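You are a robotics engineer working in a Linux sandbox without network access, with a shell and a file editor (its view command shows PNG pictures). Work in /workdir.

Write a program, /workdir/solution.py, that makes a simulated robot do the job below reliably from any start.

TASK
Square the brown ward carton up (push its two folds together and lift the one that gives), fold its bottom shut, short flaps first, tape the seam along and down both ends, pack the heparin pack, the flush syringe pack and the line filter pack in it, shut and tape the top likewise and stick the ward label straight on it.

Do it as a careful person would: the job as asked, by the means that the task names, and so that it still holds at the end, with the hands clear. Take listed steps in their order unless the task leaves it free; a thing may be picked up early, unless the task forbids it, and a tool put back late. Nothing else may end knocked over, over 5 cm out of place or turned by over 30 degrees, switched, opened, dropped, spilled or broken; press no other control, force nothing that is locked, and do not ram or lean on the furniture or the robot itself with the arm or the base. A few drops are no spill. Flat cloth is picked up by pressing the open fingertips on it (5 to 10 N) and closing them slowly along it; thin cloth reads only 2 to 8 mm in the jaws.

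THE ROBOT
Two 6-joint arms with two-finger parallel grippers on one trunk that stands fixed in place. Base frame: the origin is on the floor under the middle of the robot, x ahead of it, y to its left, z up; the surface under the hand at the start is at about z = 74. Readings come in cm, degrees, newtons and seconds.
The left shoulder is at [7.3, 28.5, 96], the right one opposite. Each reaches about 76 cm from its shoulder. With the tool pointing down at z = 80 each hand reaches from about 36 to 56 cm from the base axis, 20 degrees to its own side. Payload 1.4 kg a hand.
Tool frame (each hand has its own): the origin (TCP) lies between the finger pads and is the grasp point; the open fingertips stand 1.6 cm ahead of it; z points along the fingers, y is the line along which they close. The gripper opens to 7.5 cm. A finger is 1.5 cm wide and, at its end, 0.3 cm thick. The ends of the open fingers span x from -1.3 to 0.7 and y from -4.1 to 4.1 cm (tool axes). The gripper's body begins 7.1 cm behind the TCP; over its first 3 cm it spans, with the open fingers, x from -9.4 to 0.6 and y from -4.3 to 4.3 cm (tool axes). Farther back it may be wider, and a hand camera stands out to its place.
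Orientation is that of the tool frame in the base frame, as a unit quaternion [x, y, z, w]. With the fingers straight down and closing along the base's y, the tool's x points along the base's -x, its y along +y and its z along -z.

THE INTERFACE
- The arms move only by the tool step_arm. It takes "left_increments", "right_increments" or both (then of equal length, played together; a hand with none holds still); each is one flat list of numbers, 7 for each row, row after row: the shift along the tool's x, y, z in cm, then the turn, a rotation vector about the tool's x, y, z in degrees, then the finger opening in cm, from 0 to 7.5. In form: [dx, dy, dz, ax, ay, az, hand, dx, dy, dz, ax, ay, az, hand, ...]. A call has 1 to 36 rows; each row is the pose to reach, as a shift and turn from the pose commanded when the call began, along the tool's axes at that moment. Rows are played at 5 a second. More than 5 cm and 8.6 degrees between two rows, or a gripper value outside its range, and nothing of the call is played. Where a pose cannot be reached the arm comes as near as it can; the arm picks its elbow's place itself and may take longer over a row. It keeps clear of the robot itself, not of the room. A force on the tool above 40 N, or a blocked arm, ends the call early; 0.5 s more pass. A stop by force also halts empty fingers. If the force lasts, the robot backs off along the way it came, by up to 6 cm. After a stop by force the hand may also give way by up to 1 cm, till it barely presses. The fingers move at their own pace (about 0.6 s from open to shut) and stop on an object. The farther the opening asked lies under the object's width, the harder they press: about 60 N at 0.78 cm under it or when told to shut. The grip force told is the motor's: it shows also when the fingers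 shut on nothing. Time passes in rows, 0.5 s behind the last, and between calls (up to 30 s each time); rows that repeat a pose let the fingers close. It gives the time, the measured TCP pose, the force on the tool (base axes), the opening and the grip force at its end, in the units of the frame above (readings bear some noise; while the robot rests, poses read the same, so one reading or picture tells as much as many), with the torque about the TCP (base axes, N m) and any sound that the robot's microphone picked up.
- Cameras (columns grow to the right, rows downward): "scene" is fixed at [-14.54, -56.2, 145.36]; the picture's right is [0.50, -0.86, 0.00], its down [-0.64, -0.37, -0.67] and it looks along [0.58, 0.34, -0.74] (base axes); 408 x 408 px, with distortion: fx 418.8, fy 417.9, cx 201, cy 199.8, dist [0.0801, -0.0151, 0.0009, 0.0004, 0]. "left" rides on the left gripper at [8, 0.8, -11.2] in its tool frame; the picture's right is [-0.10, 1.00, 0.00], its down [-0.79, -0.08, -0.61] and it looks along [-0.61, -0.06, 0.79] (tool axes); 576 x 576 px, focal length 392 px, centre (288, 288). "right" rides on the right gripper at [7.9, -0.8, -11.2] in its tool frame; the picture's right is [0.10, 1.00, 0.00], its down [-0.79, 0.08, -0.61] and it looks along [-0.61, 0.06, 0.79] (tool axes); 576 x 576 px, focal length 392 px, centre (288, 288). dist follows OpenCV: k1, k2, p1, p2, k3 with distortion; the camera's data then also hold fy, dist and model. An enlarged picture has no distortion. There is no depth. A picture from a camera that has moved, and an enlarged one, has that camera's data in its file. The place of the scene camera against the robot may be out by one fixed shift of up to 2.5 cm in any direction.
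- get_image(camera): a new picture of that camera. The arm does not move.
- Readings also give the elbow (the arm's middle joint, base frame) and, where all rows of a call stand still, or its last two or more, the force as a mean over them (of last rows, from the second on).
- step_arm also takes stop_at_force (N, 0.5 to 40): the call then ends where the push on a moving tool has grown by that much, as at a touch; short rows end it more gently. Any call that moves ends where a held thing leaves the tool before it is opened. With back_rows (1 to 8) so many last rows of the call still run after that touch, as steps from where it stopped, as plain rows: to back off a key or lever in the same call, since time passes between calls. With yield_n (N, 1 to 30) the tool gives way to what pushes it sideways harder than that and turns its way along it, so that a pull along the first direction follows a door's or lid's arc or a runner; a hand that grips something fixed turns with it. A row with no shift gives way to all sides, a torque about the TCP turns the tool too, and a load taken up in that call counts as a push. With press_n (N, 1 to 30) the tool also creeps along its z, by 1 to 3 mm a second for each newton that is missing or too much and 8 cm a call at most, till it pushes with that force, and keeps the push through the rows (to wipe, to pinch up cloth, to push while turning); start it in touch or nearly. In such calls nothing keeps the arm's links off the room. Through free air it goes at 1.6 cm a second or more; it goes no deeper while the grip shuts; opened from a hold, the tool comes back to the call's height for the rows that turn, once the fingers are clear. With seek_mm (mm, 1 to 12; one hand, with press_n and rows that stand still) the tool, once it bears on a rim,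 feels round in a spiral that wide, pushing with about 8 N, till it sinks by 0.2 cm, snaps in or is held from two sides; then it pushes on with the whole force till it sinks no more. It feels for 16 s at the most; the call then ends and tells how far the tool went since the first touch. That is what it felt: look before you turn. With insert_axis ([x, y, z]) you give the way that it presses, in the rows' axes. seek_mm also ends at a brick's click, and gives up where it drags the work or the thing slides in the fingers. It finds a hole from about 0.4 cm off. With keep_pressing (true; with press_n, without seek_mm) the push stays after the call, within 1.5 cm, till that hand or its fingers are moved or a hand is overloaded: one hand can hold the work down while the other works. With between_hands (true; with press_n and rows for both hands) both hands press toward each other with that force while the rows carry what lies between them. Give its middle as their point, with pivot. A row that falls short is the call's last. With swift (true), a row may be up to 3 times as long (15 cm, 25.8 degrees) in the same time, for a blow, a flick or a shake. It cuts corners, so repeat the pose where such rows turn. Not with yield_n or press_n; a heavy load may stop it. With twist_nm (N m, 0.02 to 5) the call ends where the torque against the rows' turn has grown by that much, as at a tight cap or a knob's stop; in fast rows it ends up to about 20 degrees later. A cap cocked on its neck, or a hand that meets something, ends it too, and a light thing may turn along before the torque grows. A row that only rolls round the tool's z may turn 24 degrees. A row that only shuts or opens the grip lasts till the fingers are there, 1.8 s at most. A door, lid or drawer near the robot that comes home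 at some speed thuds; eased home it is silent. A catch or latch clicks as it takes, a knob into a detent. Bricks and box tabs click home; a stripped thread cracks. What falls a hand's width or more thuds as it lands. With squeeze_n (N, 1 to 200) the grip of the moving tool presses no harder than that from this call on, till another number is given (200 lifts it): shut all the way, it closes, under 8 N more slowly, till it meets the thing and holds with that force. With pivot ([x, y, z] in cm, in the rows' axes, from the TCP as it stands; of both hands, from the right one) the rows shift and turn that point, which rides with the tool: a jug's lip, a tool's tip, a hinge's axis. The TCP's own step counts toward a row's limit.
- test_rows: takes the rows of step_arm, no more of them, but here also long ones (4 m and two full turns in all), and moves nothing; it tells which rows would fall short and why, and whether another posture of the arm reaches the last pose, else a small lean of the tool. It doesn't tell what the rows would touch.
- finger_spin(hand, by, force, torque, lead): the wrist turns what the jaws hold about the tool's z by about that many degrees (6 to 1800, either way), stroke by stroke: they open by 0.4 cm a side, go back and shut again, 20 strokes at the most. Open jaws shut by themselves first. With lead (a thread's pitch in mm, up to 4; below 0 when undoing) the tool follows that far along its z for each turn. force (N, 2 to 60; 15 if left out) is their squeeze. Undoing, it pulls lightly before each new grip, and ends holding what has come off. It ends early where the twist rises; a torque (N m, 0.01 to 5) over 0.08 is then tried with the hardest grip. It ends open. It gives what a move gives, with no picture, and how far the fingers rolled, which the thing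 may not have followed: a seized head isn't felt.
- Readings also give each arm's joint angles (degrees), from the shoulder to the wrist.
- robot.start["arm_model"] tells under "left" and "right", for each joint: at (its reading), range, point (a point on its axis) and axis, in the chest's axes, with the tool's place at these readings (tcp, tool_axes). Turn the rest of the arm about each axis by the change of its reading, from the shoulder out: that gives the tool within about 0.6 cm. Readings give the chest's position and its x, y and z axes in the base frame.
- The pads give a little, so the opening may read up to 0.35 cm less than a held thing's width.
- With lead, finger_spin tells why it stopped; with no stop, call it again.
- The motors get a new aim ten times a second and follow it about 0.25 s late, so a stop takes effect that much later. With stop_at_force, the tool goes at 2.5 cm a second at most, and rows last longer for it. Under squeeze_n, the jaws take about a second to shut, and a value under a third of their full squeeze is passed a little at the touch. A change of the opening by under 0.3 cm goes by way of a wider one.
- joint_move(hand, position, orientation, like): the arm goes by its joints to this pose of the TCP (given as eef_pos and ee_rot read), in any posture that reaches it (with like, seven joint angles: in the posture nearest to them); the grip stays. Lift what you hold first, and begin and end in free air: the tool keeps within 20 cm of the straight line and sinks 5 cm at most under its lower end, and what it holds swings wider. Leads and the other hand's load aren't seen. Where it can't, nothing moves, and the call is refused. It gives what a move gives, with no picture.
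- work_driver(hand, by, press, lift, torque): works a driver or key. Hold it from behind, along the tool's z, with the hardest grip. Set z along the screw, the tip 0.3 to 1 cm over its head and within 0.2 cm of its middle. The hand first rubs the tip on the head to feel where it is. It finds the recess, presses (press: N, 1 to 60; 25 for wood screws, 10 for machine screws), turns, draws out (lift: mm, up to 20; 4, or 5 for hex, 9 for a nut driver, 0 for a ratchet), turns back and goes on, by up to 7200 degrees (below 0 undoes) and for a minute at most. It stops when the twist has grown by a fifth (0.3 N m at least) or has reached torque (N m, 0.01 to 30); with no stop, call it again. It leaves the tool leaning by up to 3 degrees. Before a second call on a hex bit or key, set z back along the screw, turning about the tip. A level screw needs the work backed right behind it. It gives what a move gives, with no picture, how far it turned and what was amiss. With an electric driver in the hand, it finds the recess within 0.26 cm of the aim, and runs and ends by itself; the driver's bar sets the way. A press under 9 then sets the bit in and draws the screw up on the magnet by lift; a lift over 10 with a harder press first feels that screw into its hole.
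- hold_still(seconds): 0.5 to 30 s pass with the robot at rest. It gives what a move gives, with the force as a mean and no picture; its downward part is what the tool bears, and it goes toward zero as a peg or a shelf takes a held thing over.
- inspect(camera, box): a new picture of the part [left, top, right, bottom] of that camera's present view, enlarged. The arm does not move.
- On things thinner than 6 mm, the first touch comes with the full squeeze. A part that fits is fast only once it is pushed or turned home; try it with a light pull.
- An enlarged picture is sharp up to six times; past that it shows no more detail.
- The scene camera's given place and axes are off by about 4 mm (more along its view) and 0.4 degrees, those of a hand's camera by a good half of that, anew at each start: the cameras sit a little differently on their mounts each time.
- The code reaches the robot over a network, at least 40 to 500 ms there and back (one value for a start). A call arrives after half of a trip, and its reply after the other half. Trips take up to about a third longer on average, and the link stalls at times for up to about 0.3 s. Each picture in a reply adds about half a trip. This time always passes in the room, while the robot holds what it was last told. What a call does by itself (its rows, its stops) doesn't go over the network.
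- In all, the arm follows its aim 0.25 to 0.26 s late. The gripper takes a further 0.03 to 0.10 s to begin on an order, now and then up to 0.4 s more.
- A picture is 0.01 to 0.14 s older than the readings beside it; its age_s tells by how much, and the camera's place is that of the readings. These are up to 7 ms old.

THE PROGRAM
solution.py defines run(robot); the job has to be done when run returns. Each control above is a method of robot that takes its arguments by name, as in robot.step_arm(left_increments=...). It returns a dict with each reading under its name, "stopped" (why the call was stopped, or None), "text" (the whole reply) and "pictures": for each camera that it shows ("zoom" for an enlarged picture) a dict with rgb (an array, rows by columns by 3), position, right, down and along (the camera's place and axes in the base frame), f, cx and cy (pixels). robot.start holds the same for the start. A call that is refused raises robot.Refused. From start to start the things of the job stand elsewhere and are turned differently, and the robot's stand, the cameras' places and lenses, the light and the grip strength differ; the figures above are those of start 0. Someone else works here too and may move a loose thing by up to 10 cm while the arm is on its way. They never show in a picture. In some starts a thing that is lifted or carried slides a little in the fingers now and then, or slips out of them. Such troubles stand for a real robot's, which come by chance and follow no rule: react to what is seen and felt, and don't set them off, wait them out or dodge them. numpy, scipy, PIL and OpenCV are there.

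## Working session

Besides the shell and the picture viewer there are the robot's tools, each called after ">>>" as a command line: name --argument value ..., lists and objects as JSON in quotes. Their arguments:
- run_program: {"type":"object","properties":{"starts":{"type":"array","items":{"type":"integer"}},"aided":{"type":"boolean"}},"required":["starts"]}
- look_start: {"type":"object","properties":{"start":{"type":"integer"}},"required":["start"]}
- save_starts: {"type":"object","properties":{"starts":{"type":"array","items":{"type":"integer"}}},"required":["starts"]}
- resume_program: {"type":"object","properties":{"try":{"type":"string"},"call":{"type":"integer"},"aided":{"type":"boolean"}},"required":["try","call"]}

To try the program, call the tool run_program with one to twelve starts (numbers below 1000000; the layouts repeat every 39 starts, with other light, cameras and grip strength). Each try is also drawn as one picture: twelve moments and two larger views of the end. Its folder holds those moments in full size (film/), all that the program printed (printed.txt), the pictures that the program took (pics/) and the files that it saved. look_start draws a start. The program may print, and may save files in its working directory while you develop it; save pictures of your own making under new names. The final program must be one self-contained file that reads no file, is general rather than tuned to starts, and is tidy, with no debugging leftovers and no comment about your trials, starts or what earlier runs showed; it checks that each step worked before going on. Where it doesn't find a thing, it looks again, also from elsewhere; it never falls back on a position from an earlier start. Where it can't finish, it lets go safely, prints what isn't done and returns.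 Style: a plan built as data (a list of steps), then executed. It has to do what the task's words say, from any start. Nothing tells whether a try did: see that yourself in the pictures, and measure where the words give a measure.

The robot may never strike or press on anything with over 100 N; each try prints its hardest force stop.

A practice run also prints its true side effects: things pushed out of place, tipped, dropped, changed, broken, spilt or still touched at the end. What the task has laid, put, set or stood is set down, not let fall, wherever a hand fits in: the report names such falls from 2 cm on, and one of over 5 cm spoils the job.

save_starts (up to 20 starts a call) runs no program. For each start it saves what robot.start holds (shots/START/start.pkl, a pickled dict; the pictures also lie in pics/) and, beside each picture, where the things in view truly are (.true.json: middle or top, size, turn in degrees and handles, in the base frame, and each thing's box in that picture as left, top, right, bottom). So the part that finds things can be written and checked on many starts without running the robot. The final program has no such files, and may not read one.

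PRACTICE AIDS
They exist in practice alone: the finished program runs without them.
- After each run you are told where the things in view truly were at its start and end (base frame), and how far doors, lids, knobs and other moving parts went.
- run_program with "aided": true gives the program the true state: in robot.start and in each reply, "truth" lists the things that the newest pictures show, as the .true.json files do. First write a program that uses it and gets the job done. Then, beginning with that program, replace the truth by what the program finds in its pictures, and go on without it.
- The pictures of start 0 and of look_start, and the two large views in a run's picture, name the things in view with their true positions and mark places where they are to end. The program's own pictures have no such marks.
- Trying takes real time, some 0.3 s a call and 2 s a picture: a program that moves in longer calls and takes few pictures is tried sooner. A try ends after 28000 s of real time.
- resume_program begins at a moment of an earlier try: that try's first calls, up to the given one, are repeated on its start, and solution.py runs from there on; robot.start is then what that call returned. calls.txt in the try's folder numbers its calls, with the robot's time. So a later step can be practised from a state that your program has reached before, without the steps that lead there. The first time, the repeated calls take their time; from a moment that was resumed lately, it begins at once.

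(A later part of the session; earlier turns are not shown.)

```bash
cd /workdir; cat src/f_scene.py src/m_label.py dev/harness.py
```

```text
# ---------------------------------------------------------------- keeping track of things

POSTS = [('right', -68, 19, 98, 98, 0), ('left', -32, 34, 106, 70, 0), ('right', -25, 21, 100, 92, 25), ('right', 15, 26, 104, 78, -25),
         ('right', 12, 32, 110, 62, 0), ('right', -55, 24, 103, 80, 0), ('left', -52, 34, 107, 70, 20), ('left', -60, 26, 102, 86, -20)]
MORE_POSTS = [('left', 0, 22, 99, 94, 0), ('left', -15, 27, 104, 76, 0), ('left', 5, 27, 104, 76, 0), ('left', -30, 26, 100, 92, 0),
              ('left', 25, 27, 104, 76, 0), ('left', -40, 42, 106, 62, 0), ('right', -90, 22, 100, 90, 0), ('right', -40, 30, 104, 76, 0),
              ('right', 0, 40, 104, 66, 0)]


class Scene(Eyes):
    def __init__(self, robot):
        super().__init__(robot)
        self.places, self.desk, self.carton = {}, None, None

    def put(self, name, place):
        """Notes where a thing lies on the table; None, if it no longer does."""
        self.places.pop(name, None)
        self.things = {key: box for key, box in self.things.items() if not key.startswith(name)}
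        if place is not None:
            self.places[name] = np.array(place, float)
            self.things.update({'%s %d' % (name, k): box for k, (_, box) in enumerate(parts_of(name, place))})

    def stand(self, carton):
        self.carton = carton
        self.things = {key: box for key, box in self.things.items() if not key.startswith('carton')}
        if carton:
            self.things.update(carton.boxes())

    def screens(self):
        return list(self.carton.boxes().values()) if self.carton else []

    def spot(self, views, name):
        """Looks for a thing in the pictures, on this job's part of the table."""
        def allowed(point):
            point = [point[0], point[1], TABLE]
            near = name not in self.places or np.hypot(*(self.places[name][:2] - point[:2])) < 26
            return near and self.desk.margin(point) > -2 and (name not in PACKS or self.desk.frame.local(point)[1] > self.desk.border + 15)

        if name in PACKS:
            others = [parts_of(other, place)[0][1] for other, place in self.places.items() if other in PACKS and other != name]
            views = [view.without(others) for view in views]
        found = search(views, name, allowed, self.places.get(name), self.screens())
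        if not found or found[1] < (0.8 if name in PACKS else 0.68):
            return None
        period = 360 if name in ('tape gun', 'ward label') else 180
        usual = self.places[name][2] if name in self.places else self.desk.yaw + 90
        return np.r_[found[0][:2], usual + wrap(found[0][2] - usual, period)]

    def refine(self, views, fresh):
        """Fits all things to the pictures, starting from these fresh places. False, if the pictures do not bear those out."""
        guess = {**self.places, **fresh}

        def model(values):
            return [part for name, place in zip(guess, values.reshape(-1, 3)) for part in parts_of(name, place)]

        spread = [(3, 3, 10) if name in fresh else (1, 1, 3) for name in guess]
        fit = Fit(views, model, np.ravel(list(guess.values())), np.ravel(spread), self.calibration, screens=self.screens())
        places, doubts = (dict(zip(guess, numbers.reshape(-1, 3))) for numbers in (fit.values, fit.doubt))
        for name in fresh:
            others = [box for other in places if other != name for _, box in parts_of(other, places[other]) if type(box) is Box]
            count, share = agreement(views, parts_of(name, places[name]), self.screens() + others)
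            if count < 12 or share < 0.45 or doubts[name][2] > 5:
                return False
        self.learn(fit)
        for name, place in places.items():
            self.put(name, place)
        return True

    def survey(self):
        self.things, views = {'what may stand on the table': Box(Pose([50, 0, 80]), (200, 200, 12))}, []
        for hand, *numbers in POSTS:
            self.travel(hand, post(hand, *numbers), 0)
            views += self.look(hand)
        more = list(MORE_POSTS)
        while not self.map_table(views):
            free = [(hand, *numbers) for hand, *numbers in more if self.gauge(hand)([post(hand, *numbers)])[0] > 1]
            if not free:
                raise Trouble('could not find: ' + ', '.join(name for name in SHAPES if name not in self.places))
            for hand, *numbers in free[:2]:
                more.remove((hand, *numbers))
                self.travel(hand, post(hand, *numbers))
                views += self.look(hand)

    def map_table(self, views):
        """Finds the table and all the things in the pictures; True, if none is missing."""
        found = search(views, 'flat carton', lambda point: True)
        if not found:
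            return False
        fit = Fit(views, lambda place: parts_of('flat carton', place), found[0], (5, 5, 10), self.calibration, (40, 28, 18, 10, 6, 4, 3))
        self.desk, self.places = Desk(views, fit.values), {}
        self.things.update(self.desk.boxes)
        views = [view.without(self.desk.boxes.values()) for view in views]
        self.places['flat carton'] = np.r_[fit.values[:2], self.desk.yaw + 90 + wrap(fit.values[2] - self.desk.yaw - 90, 180)]
        for name in ['tape gun', 'ward label', *PACKS, *PACKS]:
            self.places.pop(name, None)
            place = self.spot(views, name)
            if place is not None:
                self.places[name] = place
            elif name not in PACKS:
                return False
            if name == 'tape gun':
                self.desk.border = self.desk.frame.local(carried(foot(place), BALLS[name])[:, :3])[:, 1].min() - 7
        if len(self.places) < len(SHAPES):
            return False
        self.things = {**self.desk.boxes, 'other work': Box(self.desk.frame @ Pose([60, self.desk.border - 30, 0]), (200, 60, 18))}
        return self.refine(views, dict(self.places))

    def middle(self, name):
        return foot(self.places[name]).at(Z * MARKS[name][1])

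    def locate(self, name, hand, views=()):
        """Finds a thing anew: in these pictures, else by looking for it from farther and farther off. Returns how far it has moved."""
        before, views = self.places[name], list(views)
        for eye, distance in [(None, 0)] * bool(views) + [(hand, 34), (hand, 50), (OTHER[hand], 50), (hand, 62), (OTHER[hand], 62)]:
            if eye:
                if eye != hand:
                    self.rest(hand)
                views += self.watch(eye, self.middle(name), distance + 10 * (name == 'flat carton'))
                if eye != hand:
                    self.rest(eye)
            latest = [view.without(self.desk.boxes.values()) for view in views[-2:]]
            place = self.spot(latest, name)
            if place is not None and self.refine(latest, {name: place}):
                return max(np.hypot(*(self.places[name] - before)[:2]), abs(self.places[name][2] - before[2]) / 6)
        raise Trouble('the %s is nowhere to be seen' % name)

    def fit_carton(self, views, carton, loose):
        """Fits a standing carton to the pictures; loose is how far its flaps may be from where they are expected."""
        guess, spread = carton.values, np.array([5, 5, 15, 1 + loose] + [0.5 + loose] * 4)
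        screens = [box for name in self.places for _, box in parts_of(name, self.places[name]) if type(box) is Box]
        cover = Cover(views, ['card'], screens=screens)

        def model(values):
            return Carton(values, carton.height).parts()

        def covered(values):
            return cover.sums(model(values))[0] - 40 * (((values - guess) / spread) ** 2).sum()

        starts = guess + np.outer((0, -15, 15), np.eye(8)[2])
        _, values = max((climb(covered, start, (3, 3, 10, 0, 0, 0, 0, 0), 2) for start in starts), key=lambda pair: pair[0])
        fit = Fit(views, model, guess, spread, self.calibration, screens=screens, start=climb(covered, values, spread / 3, 2)[1])
        print('   carton', fit.values.round(1), fit.count, round(fit.match, 2), carton_miss(fit.values))  #dev
        return fit

    def find_carton(self, *others, loose=4):
        """Looks at the standing carton with both hands, and from other places if that is not enough.

        Others are further shapes that it may have, if a flap did not go as it should. Returns the views."""
        views = []
        for distance, pitch in ((44, 55), (36, 75), (52, 35)):
            for hand in SIDE:
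                views += self.watch(hand, self.carton.frame.at(0, 0, -1), distance, pitch)
            fits = []
            for carton in (self.carton, *others):
                if not fits or fits[0][0].match < 0.9:
                    fits.append((self.fit_carton(views[-4:], carton, loose), carton.height))
            fit, height = max(fits, key=lambda pair: pair[0].match)
            if fit.count > 50 and fit.match > 0.72 and max(fit.doubt[:3] / (1, 1, 2.5)) < 1:
                self.learn(fit)
                self.stand(Carton(fit.values, height))
                return views
        raise Trouble('the carton is not standing where it was')


# ---------------------------------------------------------------- the label; its frame has y along it, away from the end that is pinched

LABEL, LID = 'ward label', 0.6
PAPER = SHAPES[LABEL][1][1]
DROOPING = np.array([(x, y, -0.55 * (y + 5), 1) for x in (-3, 0, 3) for y in (-1, 1.5, 4)])
# Its places on the carton's top, each with a cost: lengthwise, beside the seam.
LABEL_SPOTS = [(abs(x) * 0.2 + abs(abs(y) - 2.8) * 0.5, level(x, y, LID, yaw)) for x in (0, -1.5, 1.5) for y in (2.8, -2.8, 1.5, -1.5) for yaw in (90, -90)]
WIPES = [(x * (-1) ** k, y, 0) for k, y in enumerate([0, 1.3, 2.6, 3.9, 5, 3.2, 1.3, -0.6, -1.8, -2.9, -4, -5]) for x in (-3.2, 3.2)]


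def on_label(aside, pitch, roll):
    """A hand that pinches the label's free end, pointing this far off its length."""
    return placing(np.array([np.clip(aside / 20, -1.9, 1.9), -4.2, 0]), pointing(90 + aside, pitch, roll), TIP)


class Labeller(Packer):
    def fed_label(self):
        return foot(self.places[LABEL]) @ PAPER.pose

    def peeling(self, grip):
        """The hand's way before the label, onto it and off the feeder with it."""
        frame, back = self.fed_label(), unit(grip.R[:, 2] * [-1, -1, 0])
        return [frame @ (grip + shift) for shift in (back * 5.5, ZERO, (0, -0.5, 2), (0, -2.5, 5), back * 3 + (0, -7, 7))]

    def laying(self, goal, aside, pitch, roll):
        """The hand's way down with the label, which trails over the carton till it lies flat, and out from under it."""
        grip = on_label(aside, pitch, roll)
        return [goal @ (grip + shift) for shift in ((0, 3, 9), (0, 2, 4), Z * 0.9, unit(grip.R[:, 2] * [-1, -1, 0]) * 4.5 + Z * 1.2)]

    def choose_label_way(self):
        """The hand that takes the label, its grip, its pitch over the carton and the label's place there."""
        results = []
        for hand in SIDE:
            away = resting(OTHER[hand])
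            gauge = self.gauge(hand, 3, (LABEL + ' 1',), away)
            grips = [(abs(aside + 50 * SIDE[hand]) * 0.01 + abs(pitch - 15) * 0.03, (aside, pitch, roll))
                     for aside in range(-90, 91, 10) for pitch in (8, 15, 22, 30) for roll in (-90, 90)]
            grips = [(cost + 3 * max(0, 0.6 - room), grip) for cost, grip in grips
                     for room in [gauge([pose + Z * 0.3 for pose in self.peeling(on_label(*grip))], 0)[0]] if room > 0.1]
            choices = [(cost + more + (pitch - 15) * 0.03, (grip, pitch, spot)) for cost, grip in grips for more, spot in LABEL_SPOTS for pitch in (15, 24, 33)]

            def poses(choice):
                (aside, _, roll), pitch, spot = choice
                return [pose + Z * 0.8 for pose in self.laying(self.carton.frame @ spot, aside, pitch, roll)[::-1]]

            results.append((*self.best(hand, choices, poses, enough=0.8, opening=1, other=away), hand))
        _, choice, room, _, hand = max(results, key=lambda result: result[0])
        if room < 0.1:
            raise Trouble('no hand can take the label to the carton')
        print('   label way', hand, choice[:2], choice[2].p, choice[2].yaw, round(room, 1))  #dev
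        return hand, *choice

    def peel_label(self):
        for _ in range(4):
            hand, grip, pitch, spot = self.choose_label_way()
            self.rest(OTHER[hand])
            self.arrive(hand, self.peeling(on_label(*grip))[0], 3)
            if self.locate(LABEL, hand, self.look(hand)) < 2.5:
                break
        way = self.peeling(on_label(*grip))
        self.arrive(hand, way[0], 3)
        self.move(hand, way[1], speed=1)
        self.settle(hand, tries=1)
        self.grip(hand, 0)
        peek(self, 'label pinched', self.width(hand), label_miss(self, hand))  #dev
        for pose in way[2:]:
            insist(self.move, hand, pose, speed=0.7)
        self.load[hand] = carried(on_label(*grip).inverse(), DROOPING)
        peek(self, 'label peeled', self.width(hand), label_miss(self, hand))  #dev
        return hand, (grip[0], pitch, grip[2]), spot

    def see_label(self, hand, guess):
        """Fits the carton, and the label that lies on it, to a picture from this hand. Returns the label's frame, or None."""
        views, height = self.watch(hand, guess.p, 30, 60), self.carton.height
        start = self.carton.frame.inverse() @ guess

        def paper(values):
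            return [('pale', Box(Carton(values[3:], height).frame @ level(values[0], values[1], LID + 0.2, values[2]), PAPER.size))]

        cover = Cover(views, ['pale', 'card'])
        guess = np.r_[start.p[:2], start.yaw, self.carton.values]
        _, first = climb(lambda values: cover.sums(Carton(values[3:], height).parts() + paper(values))[0], guess, (1, 1, 5, 1, 1, 3, 0, 0, 0, 0, 0), 3)
        fit = Fit(views, lambda values: paper(values) + Carton(values[3:], height).parts(), guess, (2, 2, 10, 3, 3, 8, 1, 0.5, 0.5, 0.5, 0.5), start=first)
        count, match = agreement(views, paper(fit.values))
        print('   label seen', fit.values[:6], fit.doubt[:3], count, round(match, 2), label_on(self))  #dev
        if count < 20 or match < 0.4:
            return None
        return self.carton.frame @ level(*fit.values[:2], LID, fit.values[2])

    def wipe_label(self, frame):
        """The right hand's shut fingertips rub the label down, to and fro, without leaving it."""
        def poses(R):
            return [placing(frame.at(point), R, TIP) for point in [ZERO, *WIPES]]

        self.rest('left')
        R = self.choose('right', postures('right', frame.p, range(-40, 41, 10), (30, 36, 41), (-90, 90), 38),
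                        lambda R: [pose + Z * 2 for pose in poses(R)[::5]], opening=0, enough=1.5)
        way = poses(R)
        self.arrive('right', way[0] + Z * 3, 0)
        self.move('right', way[0] + Z * 0.5, *[pushing('right', pose, -Z * 8) for pose in way], way[-1] + Z * 2, way[-1] + Z * 7, speed=1.6)

    def stick_label(self):
        self.find_carton(loose=0)
        hand, grip, spot = self.peel_label()
        goal = aim = self.carton.frame @ spot
        self.arrive(hand, self.laying(aim, *grip)[0])
        for last in (False, False, False, True):
            way = self.laying(aim, *grip)
            load, self.load[hand] = self.load[hand], EMPTY
            insist(self.move, hand, *way[1:3], speed=0.7)
            self.settle(hand, tries=1)
            found = self.see_label(OTHER[hand], goal)
            if found is None:
                raise Trouble('the label did not come along to the carton')
            shift, angle = found.gap(goal)
            if last or shift < 0.9 and angle < 1.5:
                break
            aim = goal @ found.inverse() @ aim
            self.move(hand, way[1], speed=1)
        inside = self.carton.frame.inverse() @ found
        spots = [inside.at(x * -np.sign(grip[0] + 0.1), y, 0) for x, y in ((1.5, 1), (2.5, 0), (1.5, 3), (2.5, 3), (0, 4), (2.8, -1.5))]
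        holder = self.hold_down(OTHER[hand], spots, 45, -Z * 10)
        peek(self, 'label held', label_on(self))  #dev
        insist(self.grip, hand, 1.2)
        insist(self.move, hand, way[3], way[3] + Z * 3, speed=0.6)
        self.let_go(OTHER[hand], holder)
        peek(self, 'label left', label_on(self))  #dev
        self.wipe_label(found)
        found = self.see_label('right', found)
        if found is None or found.gap(goal)[1] > 6:
            raise Trouble('the label does not lie straight on the carton')


# ---- development harness
import pickle, base64, time, traceback
from copy import deepcopy
np.set_printoptions(precision=2, suppress=True, linewidth=190)
KNOWN = ['t:', 'chest', 'stops so far', 'stopped in'] + [h + k for h in SIDE for k in ('_eef', '_ee_rot', '_ft_', '_gripper_w', '_finger_f', '_joint a', '_elbow', '_mean f', ' joints allow')]
LOG = dict(n=0, T={}, fresh=[], views=[], step='')
def note(r):
    if r.get('truth') is not None: LOG['fresh'] = []
    for t in r.get('truth') or []:
        k = t['name'].replace('brown ward carton ', ''); LOG['T'][k] = t; LOG['fresh'].append(k)
_call, _look = Arms.call, Eyes.look
def call(self, name, **kw):
    LOG['n'] += 1; r = _call(self, name, **kw); note(r); LOG['last'] = r
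    if name == 'test_rows':
        if 'other arm' in r['text']: print('  ? refused', LOG['n'], [f.name for f in traceback.extract_stack()][-5:-2])
    elif name not in ('get_image', 'inspect'):
        extra = [l[:170] for l in r['text'].split('\n') if not any(l.startswith(p) for p in KNOWN)]
        if extra: print('  !', LOG['n'], extra)
        if 'other arm' in r['text']:
            A, L = (arm_balls(h, self.read(h), self.width(h)) for h in ('right', 'left')); G = cdist(A[:, :3], L[:, :3]) - A[:, None, 3] - L[None, :, 3]
            i, j = np.unravel_index(G.argmin(), G.shape); print('  ! gap', round(G.min(), 1), i, j, [r[h + '_joint angles'] for h in ('right', 'left')])
    return r
def look(self, *hands):
    out = []
    for h in hands:
        out += _look(self, h); p = LOG['last']['pictures'][h]; P = self.read(h); O = self.pose(OTHER[h])
        LOG['views'].append(dict(n=LOG['n'], step=str(LOG['step']), job=(dict(self.places), self.carton and (self.carton.values, self.carton.height)), hand=h, pic={k: v for k, v in p.items() if k != 'rgb'}, read=(P.p, P.R), width=self.width(h), other=arm_balls(OTHER[h], O, self.width(OTHER[h])),
                                 cal=(self.calibration.offset.copy(), self.calibration.doubt.copy()), T=dict(LOG['T']), fresh=list(LOG['fresh']), tables=deepcopy(self.tables)))
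    pickle.dump(LOG['views'], open('views.pkl', 'wb'))
    return out
Arms.call, Eyes.look = call, look
def truth(*tag):
    T = LOG['T']; c = T.get('brown ward carton', {}) if 'brown ward carton' in LOG['fresh'] else {}
    print(f"#{LOG['n']}", *tag, *([c['centre'], c['yaw'], c['tilt']] if c else []), ' '.join(f"{''.join(w[0] for w in k.split())}={t['now']:.0f}" for k, t in sorted(T.items()) if 'now' in t and k in LOG['fresh'] and k != 'back wall' and (abs(t['now']) > .5)))

def peek(job, *tag, cams=('scene',)):
    seen = []
    for c in cams: job.call('get_image', camera=c); seen += LOG['fresh']
    LOG['fresh'] = seen; T = LOG['T']
    truth(*tag, *[f"{k[0]}{T[k]['centre']}" for k in ('left wall', 'right wall', 'back wall') if k in seen])
def check(job, *names):
    T = LOG['T']; out = []
    for n in names or job.places:
        try:
            if n == 'flat carton':
                a = np.array(T['left wall']['centre']); k = np.array(T['back wall']['centre']); p = np.array([*((a * 15 + k * 22) / 37)[:2], bearing(a - k)])
            else: t = T[{'tape gun': 'red tape gun'}.get(n, n)]; p = np.array([*t['centre'][:2], t['yaw']])
            d = job.places[n] - p; d[2] = wrap(d[2], 180); out.append(f'{n[:3]}{d.round(1)}')
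        except KeyError: pass
    return ' '.join(out)
def carton_miss(v):
    T = LOG['T']; seen = set(k for d in LOG['views'][-2:] for k in d['fresh'])
    if not all(k in seen for k in ('left wall', 'right wall')): return ''
    a, b = np.array(T['left wall']['centre']), np.array(T['right wall']['centre'])
    return 'miss', np.r_[v[:2] - (a + b)[:2] / 2, wrap(v[2] - bearing(a - b), 180)].round(1), ' '.join(f"{''.join(w[0] for w in k.split())}={t['now']:.0f}" for k, t in sorted(T.items()) if 'now' in t and k in seen and k != 'back wall' and abs(t['now']) > 3)
def gun_miss(job, frame, v):
    T = LOG['T']
    if not all(k in LOG['fresh'] for k in ('red tape gun', 'left wall', 'right wall')): return ''
    a, b = np.array(T['left wall']['centre']), np.array(T['right wall']['centre']); B = level(*(a + b)[:2] / 2, 0, bearing(a - b))
    return 'miss', (level(*v[:2], 0, v[2]).local(frame.at(0, 0, 2.9)) - B.local(T['red tape gun']['centre'])).round(1), T['red tape gun']['tilt']
def snapshot(job, name):
    state = {k: v for k, v in job.__dict__.items() if k not in ('robot', 'reading')}
    def plain(o):
        if isinstance(o, (Pose, Box, Desk, Carton, Calibration)): return ('@', type(o).__name__, plain(o.__dict__))
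        if isinstance(o, dict): return {k: plain(v) for k, v in o.items()}
        return o
    pickle.dump((plain(state), LOG['T']), open(f"state_{LOG['n']:03d}_{name}.pkl", 'wb'))
def restore(job, blob):
    def rich(o):
        if isinstance(o, tuple) and len(o) == 3 and isinstance(o[0], str) and o[0] == '@':
            x = object.__new__(globals()[o[1]]); x.__dict__.update(rich(o[2])); return x
        if isinstance(o, dict): return {k: rich(v) for k, v in o.items()}
        return o
    state, LOG['T'] = pickle.loads(base64.b64decode(blob)); job.__dict__.update(rich(state))
RESUME = None
def drive(job, plan, first=0):
    note(job.robot.start)
    if RESUME: restore(job, RESUME[2]); LOG['n'] = RESUME[0]; first = RESUME[1]
    for k, (name, *args) in list(enumerate(plan))[first:]:
        LOG['step'] = name; t = time.time()
        try: getattr(job, name)(*args) if isinstance(name, str) else name(job, *args)
        except Trouble as e: print('TROUBLE', LOG['n'], name, str(e)[:300], [f'{f.name}:{f.lineno}' for f in traceback.extract_tb(e.__traceback__)][1:]); return
        if isinstance(name, str): print(f"== {k} {name} #{LOG['n']} {time.time() - t:.0f}s", check(job) if name in ('survey',) else ''); snapshot(job, k + 1)

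def label_miss(job, hand):
    t = LOG['T'].get('ward label'); return t and (job.pose(hand).local(t['centre']).round(1), t['yaw'], t['tilt'])
def label_on(job):
    T = LOG['T']; t = T['ward label']; a, b = np.array(T['left wall']['centre']), np.array(T['right wall']['centre']); B = level(*(a + b)[:2] / 2, TABLE + ON_BOTTOM, bearing(a - b))
    return 'true', B.local(t['centre']).round(1), round(wrap(t['yaw'] - B.yaw)), t['tilt'], t.get('foot_top_z'), 'ward label' in LOG['fresh']
class Job(Labeller): pass
```

```bash
cd /workdir; cat src/d_vision.py src/g_slide.py
```

```text
# ---------------------------------------------------------------- pictures

def ramp(value, low, high):
    return np.clip((value - low) / (high - low), 0, 1)


def sample(image, pixels, outside=0.0):
    pixels = np.asarray(pixels, np.float32)
    return cv2.remap(image, pixels[..., 0], pixels[..., 1], cv2.INTER_LINEAR, borderValue=outside)


class View:
    """A hand camera's picture, split by colour. The hand truly stands a little off its reading: self.error tells how."""

    def __init__(self, picture, hand, read, width, other_balls, calibration, tables):
        self.hand, self.tool, self.rgb = hand, calibration.true(hand, read), picture['rgb']
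        given = Pose(picture['position'], np.column_stack([picture[k] for k in ('right', 'down', 'along')]))
        self.camera = self.tool @ calibration.mount(hand, read.inverse() @ given)
        self.focal, self.centre = picture['f'], np.array([picture['cx'], picture['cy']])
        self.eye, self.error, self.offset = self.camera, np.zeros(6), calibration.offset.copy()
        self.slopes = calibration.slopes(hand, self.tool, self.camera)
        red, green, blue = cv2.split(np.log(cv2.GaussianBlur(self.rgb.astype(np.float32), (0, 0), 0.8) + 1))
        warm, cool, light = red - green, blue - green, (red + green + blue) / 3
        greenish = (warm + cool < -0.12) & (warm < 0) & (cool > -0.3) & (light > 3.8)
        if greenish.sum() > 4000 or hand not in tables:
            tables.setdefault(hand, []).append([np.median(part[greenish]) if greenish.any() else usual
                                                for part, usual in ((warm, -0.12), (cool, -0.09), (light, 4.7))])
        table = np.median(tables[hand], axis=0).astype(np.float32)
        warm, cool, self.light = warm - table[0], cool - table[1], light - table[2]
        self.orange, lit = warm - cool, ramp(self.light, -1.25, -0.95)
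        self.colour = {
            'table': ramp(np.hypot(warm, cool), 0.13, 0.07) * lit,
            'card': ramp(warm, 0.17, 0.27) * ramp(cool + 0.1 * warm, -0.11, -0.19) * ramp(warm + cool, 0.45, 0.33) * lit,
            'tape': ramp(self.orange, 0.8, 0.95) * ramp(cool, -0.25, -0.35) * ramp(self.light, -2.3, -2),
            'red': ramp(warm + cool, 0.42, 0.6) * lit,
            'green': ramp(warm + cool, -0.2, -0.4) * ramp(cool, 0, -0.1) * lit,
            'blue': ramp(cool - warm, 0.25, 0.45) * ramp(cool, 0.15, 0.25) * lit,
            'white': ramp(np.hypot(warm - 0.17, cool - 0.05), 0.17, 0.11) * ramp(self.light, -0.3, -0.1),
            'pale': ramp(self.orange, 0.45, 0.3) * ramp(self.light, -1.0, -0.7),
            'dark': 1 - ramp(self.light, -0.85, -0.6)}
        self.colour['pack'] = (1 - self.colour['table']) * (1 - self.colour['card']) * ramp(self.light, -0.85, -0.6)
        plain = self.colour['table'] + self.colour['card'] + self.colour['tape'] + self.colour['red'] < 0.5
        robot = (self.paint([box.corners() for box in TRUNK.values()]) | self.blot(other_balls, 1.5)) & plain
        fingers = self.blot(arm_balls(hand, self.tool, width)[:20], 1.3) & (self.light < -0.7)
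        fingers[430:, 40:540] = 1
        robot = cv2.morphologyEx(robot | fingers, cv2.MORPH_OPEN, np.ones((3, 3)))
        self.open = 1 - cv2.dilate(robot, np.ones((5, 5))).astype(np.float32)

    def blot(self, balls, margin):
        canvas = np.zeros(self.light.shape, np.uint8)
        for ball, place in zip(balls, self.camera.local(balls[:, :3])):
            if place[2] > ball[3] + 1:
                middle = np.clip(self.centre + self.focal * place[:2] / place[2], -5000, 5000)
                radius = self.focal * (ball[3] + margin) * np.linalg.norm(place) / place[2] ** 2 + 8
                cv2.circle(canvas, tuple(int(k) for k in middle), int(min(radius, 3000)), 1, -1)
        return canvas

    def true(self, pose, error=None):
        """Where something that rides on the hand truly is."""
        error = self.error if error is None else error
        return pose.turned(error[:3], self.tool.p) + error[3:]

    def adjust(self, error):
        self.error = np.array(error)
        self.eye = self.true(self.camera)

    def project(self, points, error=None):
        local = (self.eye if error is None else self.true(self.camera, error)).local(points)
        return self.centre + self.focal * local[..., :2] / np.maximum(local[..., 2:], 1)

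    def ground(self, pixels, height):
        """Where the rays through these pixels meet a level plane."""
        rays = np.insert((np.asarray(pixels, float) - self.centre) / self.focal, 2, 1, axis=-1) @ self.eye.R.T
        return self.eye.p + rays * ((height - self.eye.p[2]) / np.minimum(rays[..., 2:], -0.05))

    def outline(self, corners):
        """The outline of a convex body in the picture, cut off in front of the lens."""
        local = self.eye.local(corners)
        front, behind = local[local[:, 2] > 2], local[local[:, 2] <= 2]
        if len(behind) and len(front):
            share = (front[:, None, 2:] - 2) / (front[:, None, 2:] - behind[None, :, 2:])
            front = np.vstack([front, (front[:, None] + (behind[None] - front[:, None]) * share).reshape(-1, 3)])
        return cv2.convexHull(np.float32(self.centre + self.focal * front[:, :2] / front[:, 2:]))[:, 0] if len(front) else None

    def paint(self, bodies, scale=1, inks=None):
        canvas = np.zeros((self.rgb.shape[0] // scale, self.rgb.shape[1] // scale), np.uint8)
        for k, outline in enumerate(map(self.outline, bodies)):
            if outline is not None:
                cv2.fillConvexPoly(canvas, np.int32((outline + 0.5) * 16 / scale - 8), inks[k] if inks else 1, shift=4)
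        return canvas

    def evidence(self, colour, scale, screens=()):
        """For each pixel of a smaller picture, how much it speaks for (+1) or against (-1) this colour."""
        size = self.rgb.shape[1] // scale, self.rgb.shape[0] // scale
        evidence = cv2.resize((2 * self.colour[colour] - 1) * self.open, size, interpolation=cv2.INTER_AREA)
        return np.where(self.paint([box.corners() for box in screens], scale), np.maximum(evidence, 0), evidence)

    def without(self, boxes):
        """The same view with the pale pixels of these boxes taken out."""
        view, pale = copy(self), cv2.dilate(np.uint8(self.colour['pack'] > 0.5), np.ones((3, 3)))
        view.open = self.open * (1 - self.paint([box.corners() for box in boxes]) * pale)
        return view


def agreement(views, parts, screens=()):
    """How many points of the parts' outline the pictures bear out, and their share of those in view."""
    marks = np.vstack([edge_marks(view, parts, 3, screens) for view in views])
    found = marks[marks[:, 8] == 0, 7] > 0
    return found.sum(), found.sum() / max(1, len(found))


def edge_marks(view, parts, reach, screens=()):
    """Points on the visible edges of the (colour, box) parts, and where the picture has the edge, up to 'reach' pixels off.

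    Gives rows of: two corner numbers, the share between them, the edge's normal, the place found and a weight."""
    eye, corners = view.eye, [box.corners() for _, box in parts]
    covered = {colour: view.paint([c for c, part in zip(corners, parts) if part[0] == colour]).astype(np.float32) for colour, _ in parts}
    steps, marks, first = np.arange(-reach - 3, reach + 4), [], 0
    for (colour, box), points in zip(parts, corners):
        first += len(points)
        depth, pixels = eye.local(points)[:, 2], view.project(points)
        if depth.min() < 1.5:
            continue
        hull = cv2.convexHull(np.float32(pixels), returnPoints=False)[:, 0]
        rows = [(i, j, (k + 0.5) / count) for i, j in zip(hull, np.roll(hull, -1))
                for count in [min(60, int(np.linalg.norm(pixels[i] - pixels[j]) / 7 + 0.4))] for k in range(count)]
        if not rows:
            continue
        rows = np.array(rows)
        i, j, share = rows[:, 0].astype(int), rows[:, 1].astype(int), rows[:, 2:]
        spots = points[i] + (points[j] - points[i]) * share
        place, along = view.project(spots), pixels[j] - pixels[i]
        normal = along[:, ::-1] * [1, -1] / np.linalg.norm(along, axis=1)[:, None]
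        normal *= np.sign(((place - pixels.mean(axis=0)) * normal).sum(axis=1))[:, None]
        line = place[:, None] + normal[:, None] * steps[None, :, None]
        clear = sample(view.open, line) > 0.9
        seen = clear[:, reach:reach + 7].all(axis=1)
        for other in [part[1] for part in parts if part[1] is not box and type(part[1]) is Box] + list(screens):
            seen &= ~other.hides(eye.p, spots)
        inner = sample(covered[colour], line[:, reach + 6:reach + 7])[:, 0] > 0.5
        profile = np.where(inner[:, None], sample(view.light, line) * 5, sample(view.colour[colour], line))
        fall = sum(profile[:, 3 - k:len(steps) - 3 - k] - profile[:, 3 + k:len(steps) - 3 + k] for k in (1, 2, 3)) / 3
        fall = np.where(inner[:, None], np.minimum(np.abs(fall), 0.5) + 0.05 * np.abs(fall), fall)
        fall *= clear[:, :-6] & clear[:, 6:]
        best = np.argmax(fall * (1 - 0.3 * (steps[3:-3] / reach) ** 2), axis=1)
        weight = (fall.max(axis=1) > 0.3) * np.where(inner, 0.4 * (reach < 9), 1)
        found = place + normal * (best - reach)[:, None]
        marks.append(np.column_stack([i + first - len(points), j + first - len(points), share, normal, found, weight, inner])[seen])
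    return np.vstack(marks) if marks else np.zeros((0, 9))


class Fit:
    """Fits the numbers of a model so that its edges lie on those of the pictures; with a calibration, also the views' errors."""

    def __init__(self, views, model, guess, spread, calibration=None, reaches=(14, 9, 6, 4, 3), screens=(), start=None):
        self.views, self.model, count = views, model, len(guess)
        state = np.concatenate([guess if start is None else start] + [view.error for view in views]).astype(float)
        prior, firmness = np.array(guess, float), np.diag(np.array(spread, float) ** -2)
        if calibration:
            links = np.vstack([view.slopes for view in views])
            doubt = calibration.doubt + np.diag(calibration.DRIFT ** 2)
            expected = np.concatenate([view.slopes @ (calibration.offset - view.offset) for view in views])
            scatter = links @ doubt @ links.T + np.diag(np.tile(calibration.EACH_VIEW, len(views)) ** 2)
            prior, firmness = np.r_[prior, expected], block_diag(firmness, np.linalg.inv(scatter))
        free = len(prior)
        for reach in reaches:
            parts = model(state[:count])
            marks = [edge_marks(view, parts, reach, screens) for view in views]
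            weight = np.vstack(marks)[:, 7]
            miss = self.misses(state, marks)
            slopes = np.column_stack([(self.misses(state + step, marks) - miss) / 0.01 for step in np.eye(len(state))[:free] * 0.01])
            for _ in range(4):
                trust = weight / (1 + (miss / (0.4 * reach)) ** 2) ** 1.5 / 16
                curvature = slopes.T * trust @ slopes + firmness
                state[:free] -= np.linalg.solve(curvature, slopes.T * trust @ miss + firmness @ (state[:free] - prior))
                miss = self.misses(state, marks)
            for view, error in zip(views, state[count:].reshape(-1, 6)):
                view.adjust(error)
        left = np.linalg.inv(curvature)
        self.values, self.doubt = state[:count], np.sqrt(np.diag(left))[:count]
        self.count, self.match = agreement(views, model(self.values), screens)
        if calibration:
            gain = doubt @ links.T @ np.linalg.inv(scatter)
            self.learned = calibration.offset + gain @ (state[count:] - expected), doubt - gain @ (scatter - left[count:, count:]) @ gain.T

    def misses(self, state, marks):
        count = len(state) - 6 * len(self.views)
        corners, misses = np.vstack([box.corners() for _, box in self.model(state[:count])]), []
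        for view, error, rows in zip(self.views, state[count:].reshape(-1, 6), marks):
            one, two = corners[rows[:, 0].astype(int)], corners[rows[:, 1].astype(int)]
            misses.append(((view.project(one + (two - one) * rows[:, 2:3], error) - rows[:, 5:7]) * rows[:, 3:5]).sum(axis=1))
        return np.concatenate(misses)


def climb(score, start, steps, rounds=5):
    """A pattern search for the highest score."""
    here, steps = np.array(start, float), np.array(steps, float)
    best = score(here)
    for _ in range(rounds):
        for _ in range(12):
            before = here
            for step in np.diag(steps)[steps > 0]:
                for trial in (here + step, here - step):
                    value = score(trial)
                    if value > best:
                        here, best = trial, value
                        break
            if here is before:
                break
            value = score(2 * here - before)
            if value > best:
                here, best = 2 * here - before, value
        steps = steps / 2
    return best, here


LENS, SIGHT = np.array([8, 0, -11.2]), unit([-0.25, 0, 1])


class Eyes(Mover):
    def __init__(self, robot):
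        super().__init__(robot)
        self.tables = {}

    def look(self, *hands):
        return [View(self.call('get_image', camera=hand)['pictures'][hand], hand, self.read(hand), self.width(hand),
                     arm_balls(OTHER[hand], self.pose(OTHER[hand]), self.width(OTHER[hand])), self.calibration, self.tables)
                for hand in hands]

    def learn(self, fit):
        self.calibration.offset, self.calibration.doubt = fit.learned
        for hand in SIDE:
            self.take_stock(hand)

    def watch(self, hand, target, distance=32, pitch=70, opening=None, facing=ZERO):
        """Takes a picture with the target well in view; if it faces one way, from that side."""
        def poses(choice):
            return [placing(target, choice[0], LENS + SIGHT * choice[1])]

        rolls = range(-105, 106, 15) if facing.any() else range(-60, 61, 30)
        choices = [(cost + abs(more) * 0.06 + 8 * facing @ R @ SIGHT, (R, distance + more)) for more in (-10, -5, 0, 5, 10, 18)
                   for cost, R in postures(hand, target, range(-30, 31, 15), range(30, 91, 10), rolls, pitch)]
        self.travel(hand, *poses(self.choose(hand, choices, poses, enough=3, opening=opening)), opening)
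        return self.look(hand)


# ---------------------------------------------------------------- sliding things over the table under a fingertip

STEPS = [(i, j) for i in (-1, 0, 1) for j in (-1, 0, 1) if i or j]
SHIFTS = np.stack(np.meshgrid(*[np.arange(-33, 33.1, 1.5)] * 2, [0], indexing='ij'), axis=-1)[:, :, 0]
PRESS_SPOTS = {'flat carton': [(x, y, 1.1) for x in (-8, 0, 9) for y in (-4, 4)], 'tape gun': [HUB + heading(a) * 2.4 for a in range(0, 360, 90)],
               **{name: [np.array([s * (size[0] / 2 - 2.2), 0, size[2]]) for s in (0, -1, 1)] for name, (_, size) in PACKS.items()}}


class Slider(Scene):
    def slide_way(self, name, accept):
        """The frames along the easiest way to a place that is accepted."""
        start = foot(self.places[name])
        balls, obstacles = carried(start, BALLS[name]), Obstacles({**self.things, **(TRUNK if name in PACKS else {})}, (name,))
        gaps = np.array([obstacles.gaps((balls + np.insert(row, 3, 0, axis=1)[:, None]).reshape(-1, 4)).min(axis=0).reshape(len(row), -1).min(axis=1)
                         for row in SHIFTS])
        spots = start.p + SHIFTS
        reach = np.min([np.linalg.norm(spots - shoulder(hand) * [1, 1, 0] - Z * TABLE, axis=2) for hand in SIDE], axis=0)
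        toll = 1 + 12 * ramp(gaps, 2.5, 0) + 200 * ramp(gaps, 0, -4) + 500 * ((self.desk.margin(spots) < 4) | (reach > 69))
        cost, home = np.full(gaps.shape, np.inf), (len(gaps) // 2,) * 2
        cost[home] = 0
        for _ in range(70):
            around = np.pad(cost, 1, constant_values=np.inf)
            cost = np.min([cost] + [np.roll(around, step, (0, 1))[1:-1, 1:-1] + toll * np.hypot(*step) for step in STEPS], axis=0)
        for cell in zip(*np.unravel_index(np.argsort(cost, axis=None), cost.shape)):
            if cost[cell] < 450 and (gaps[cell] > 1.5 or cell == home) and accept(start + SHIFTS[cell]):
                cells = [cell]
                while cells[-1] != home:
                    cells.append(min((tuple(np.clip(np.add(cells[-1], step), 0, len(cost) - 1)) for step in STEPS), key=cost.__getitem__))
                shifts = np.array([SHIFTS[cell] for cell in cells[::-1]])
                shifts[1:-1] = (shifts[:-2] + shifts[1:-1] + shifts[2:]) / 3
                return [start + shift for shift in shifts]
        return None

    def slide_poses(self, frames, choice):
        spot, R = choice
        return [placing(frame.at(spot), frame.R @ frames[0].R.T @ R, TIP) for frame in frames]

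    def slide_choice(self, name, frames, **options):
        """The hand, and its spot on the thing and its axes, that suit this way best; and the room they leave."""
        flat, results = name == 'flat carton', []
        keys = [frames[k] for k in sorted({0, len(frames) // 3, 2 * len(frames) // 3, len(frames) - 1})]
        for hand in SIDE:
            point = frames[len(frames) // 2].p
            if flat:
                ways = postures(hand, point, (-40, -20, 0, 20, 40), (55, 70)) + postures(hand, point, (0,), (90,), range(-90, 91, 30))
            else:
                ways = postures(hand, point, (-36, -18, 0, 18, 36), (48, 54, 66, 80, 95), (-90, -45, 0, 45, 90), 66)
            # A wide thing follows best when it is pressed at its front; a pack, which may tip, in its middle.
            costs = [0.4 * abs(spot[0]) if name in PACKS else 0.04 * (frames[0].at(spot) - frames[-1].at(spot)) @ frames[0].R @ unit(spot)
                     for spot in PRESS_SPOTS[name]]
            choices = [(cost + more, (spot, R)) for cost, R in ways for more, spot in zip(costs, PRESS_SPOTS[name])]
            results.append((*self.best(hand, choices, lambda choice: [pose + Z * 0.5 for pose in self.slide_poses(keys, choice)], enough=1.8,
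                                       opening=OPEN * flat, skip=(name, 'table')[:1 + flat], other=resting(OTHER[hand]), **options), hand))
        _, choice, room, _, hand = max(results, key=lambda result: result[0])
        return hand, choice, room

    def slide(self, name, frames, force):
        """Slides a thing along the frames and finds it anew. Stops short where no hand can follow."""
        hand, choice, room = self.slide_choice(name, frames)
        while room < 0.3 and len(frames) > 4:
            frames = frames[:len(frames) * 2 // 3]
            hand, choice, room = self.slide_choice(name, frames)
        if room < 0.1:
            raise Trouble('no hand gets at the ' + name)
        print('   slide', name, hand, frames[0].p[:2], frames[-1].p[:2], round(frames[-1].yaw - frames[0].yaw), 'room', round(room, 1))  #dev
        self.rest(OTHER[hand])
        back = Z * 3 - choice[1][:, 2] * 3
        self.arrive(hand, self.slide_poses(frames, choice)[0] + back, OPEN * (name == 'flat carton'))
        seen = self.command[hand]
        if self.locate(name, hand, self.look(hand)) > 2.5:
            return
        found = foot(self.places[name])
        error = found.at(choice[0]) - frames[0].at(choice[0])
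        poses = [pose + error * (1 - k / len(frames)) for k, pose in enumerate(self.slide_poses(frames, choice))]
        if self.command[hand].gap(seen)[0] > 3:
            self.travel(hand, poses[0] + back)
        self.move(hand, poses[0] + Z * 1.8, speed=2)
        self.settle(hand, tries=1)
        sink = self.touch(hand, poses[0] + Z * 0.8, -Z) - 0.8
        ahead = [ZERO] + [unit(b.p - a.p + 1e-6) for a, b in zip(poses, poses[1:])]
        self.move(hand, *[pushing(hand, pose - Z * sink, (way * 0.35 - Z) * force) for pose, way in zip(poses, ahead)], speed=1.2, spin=3, rows=2)
        self.move(hand, poses[-1] + Z * 1.5, poses[-1] + back, speed=1.5)
        self.put(name, (*frames[-1].p[:2], self.places[name][2] + wrap(frames[-1].yaw - frames[0].yaw)))
        self.locate(name, hand, self.look(hand))

    def shift_until(self, name, accept, force=7):
        """Slides a thing until its place is accepted; accept(frame, slack) is asked with more slack for a place yet to be reached."""
        for _ in range(5):
            if accept(foot(self.places[name]), 0):
                return
            frames = self.slide_way(name, lambda frame: accept(frame, 1))
            if not frames:
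                raise Trouble('there is no way to slide the ' + name)
            self.slide(name, frames, force)
        raise Trouble('the %s does not slide where it should' % name)
```

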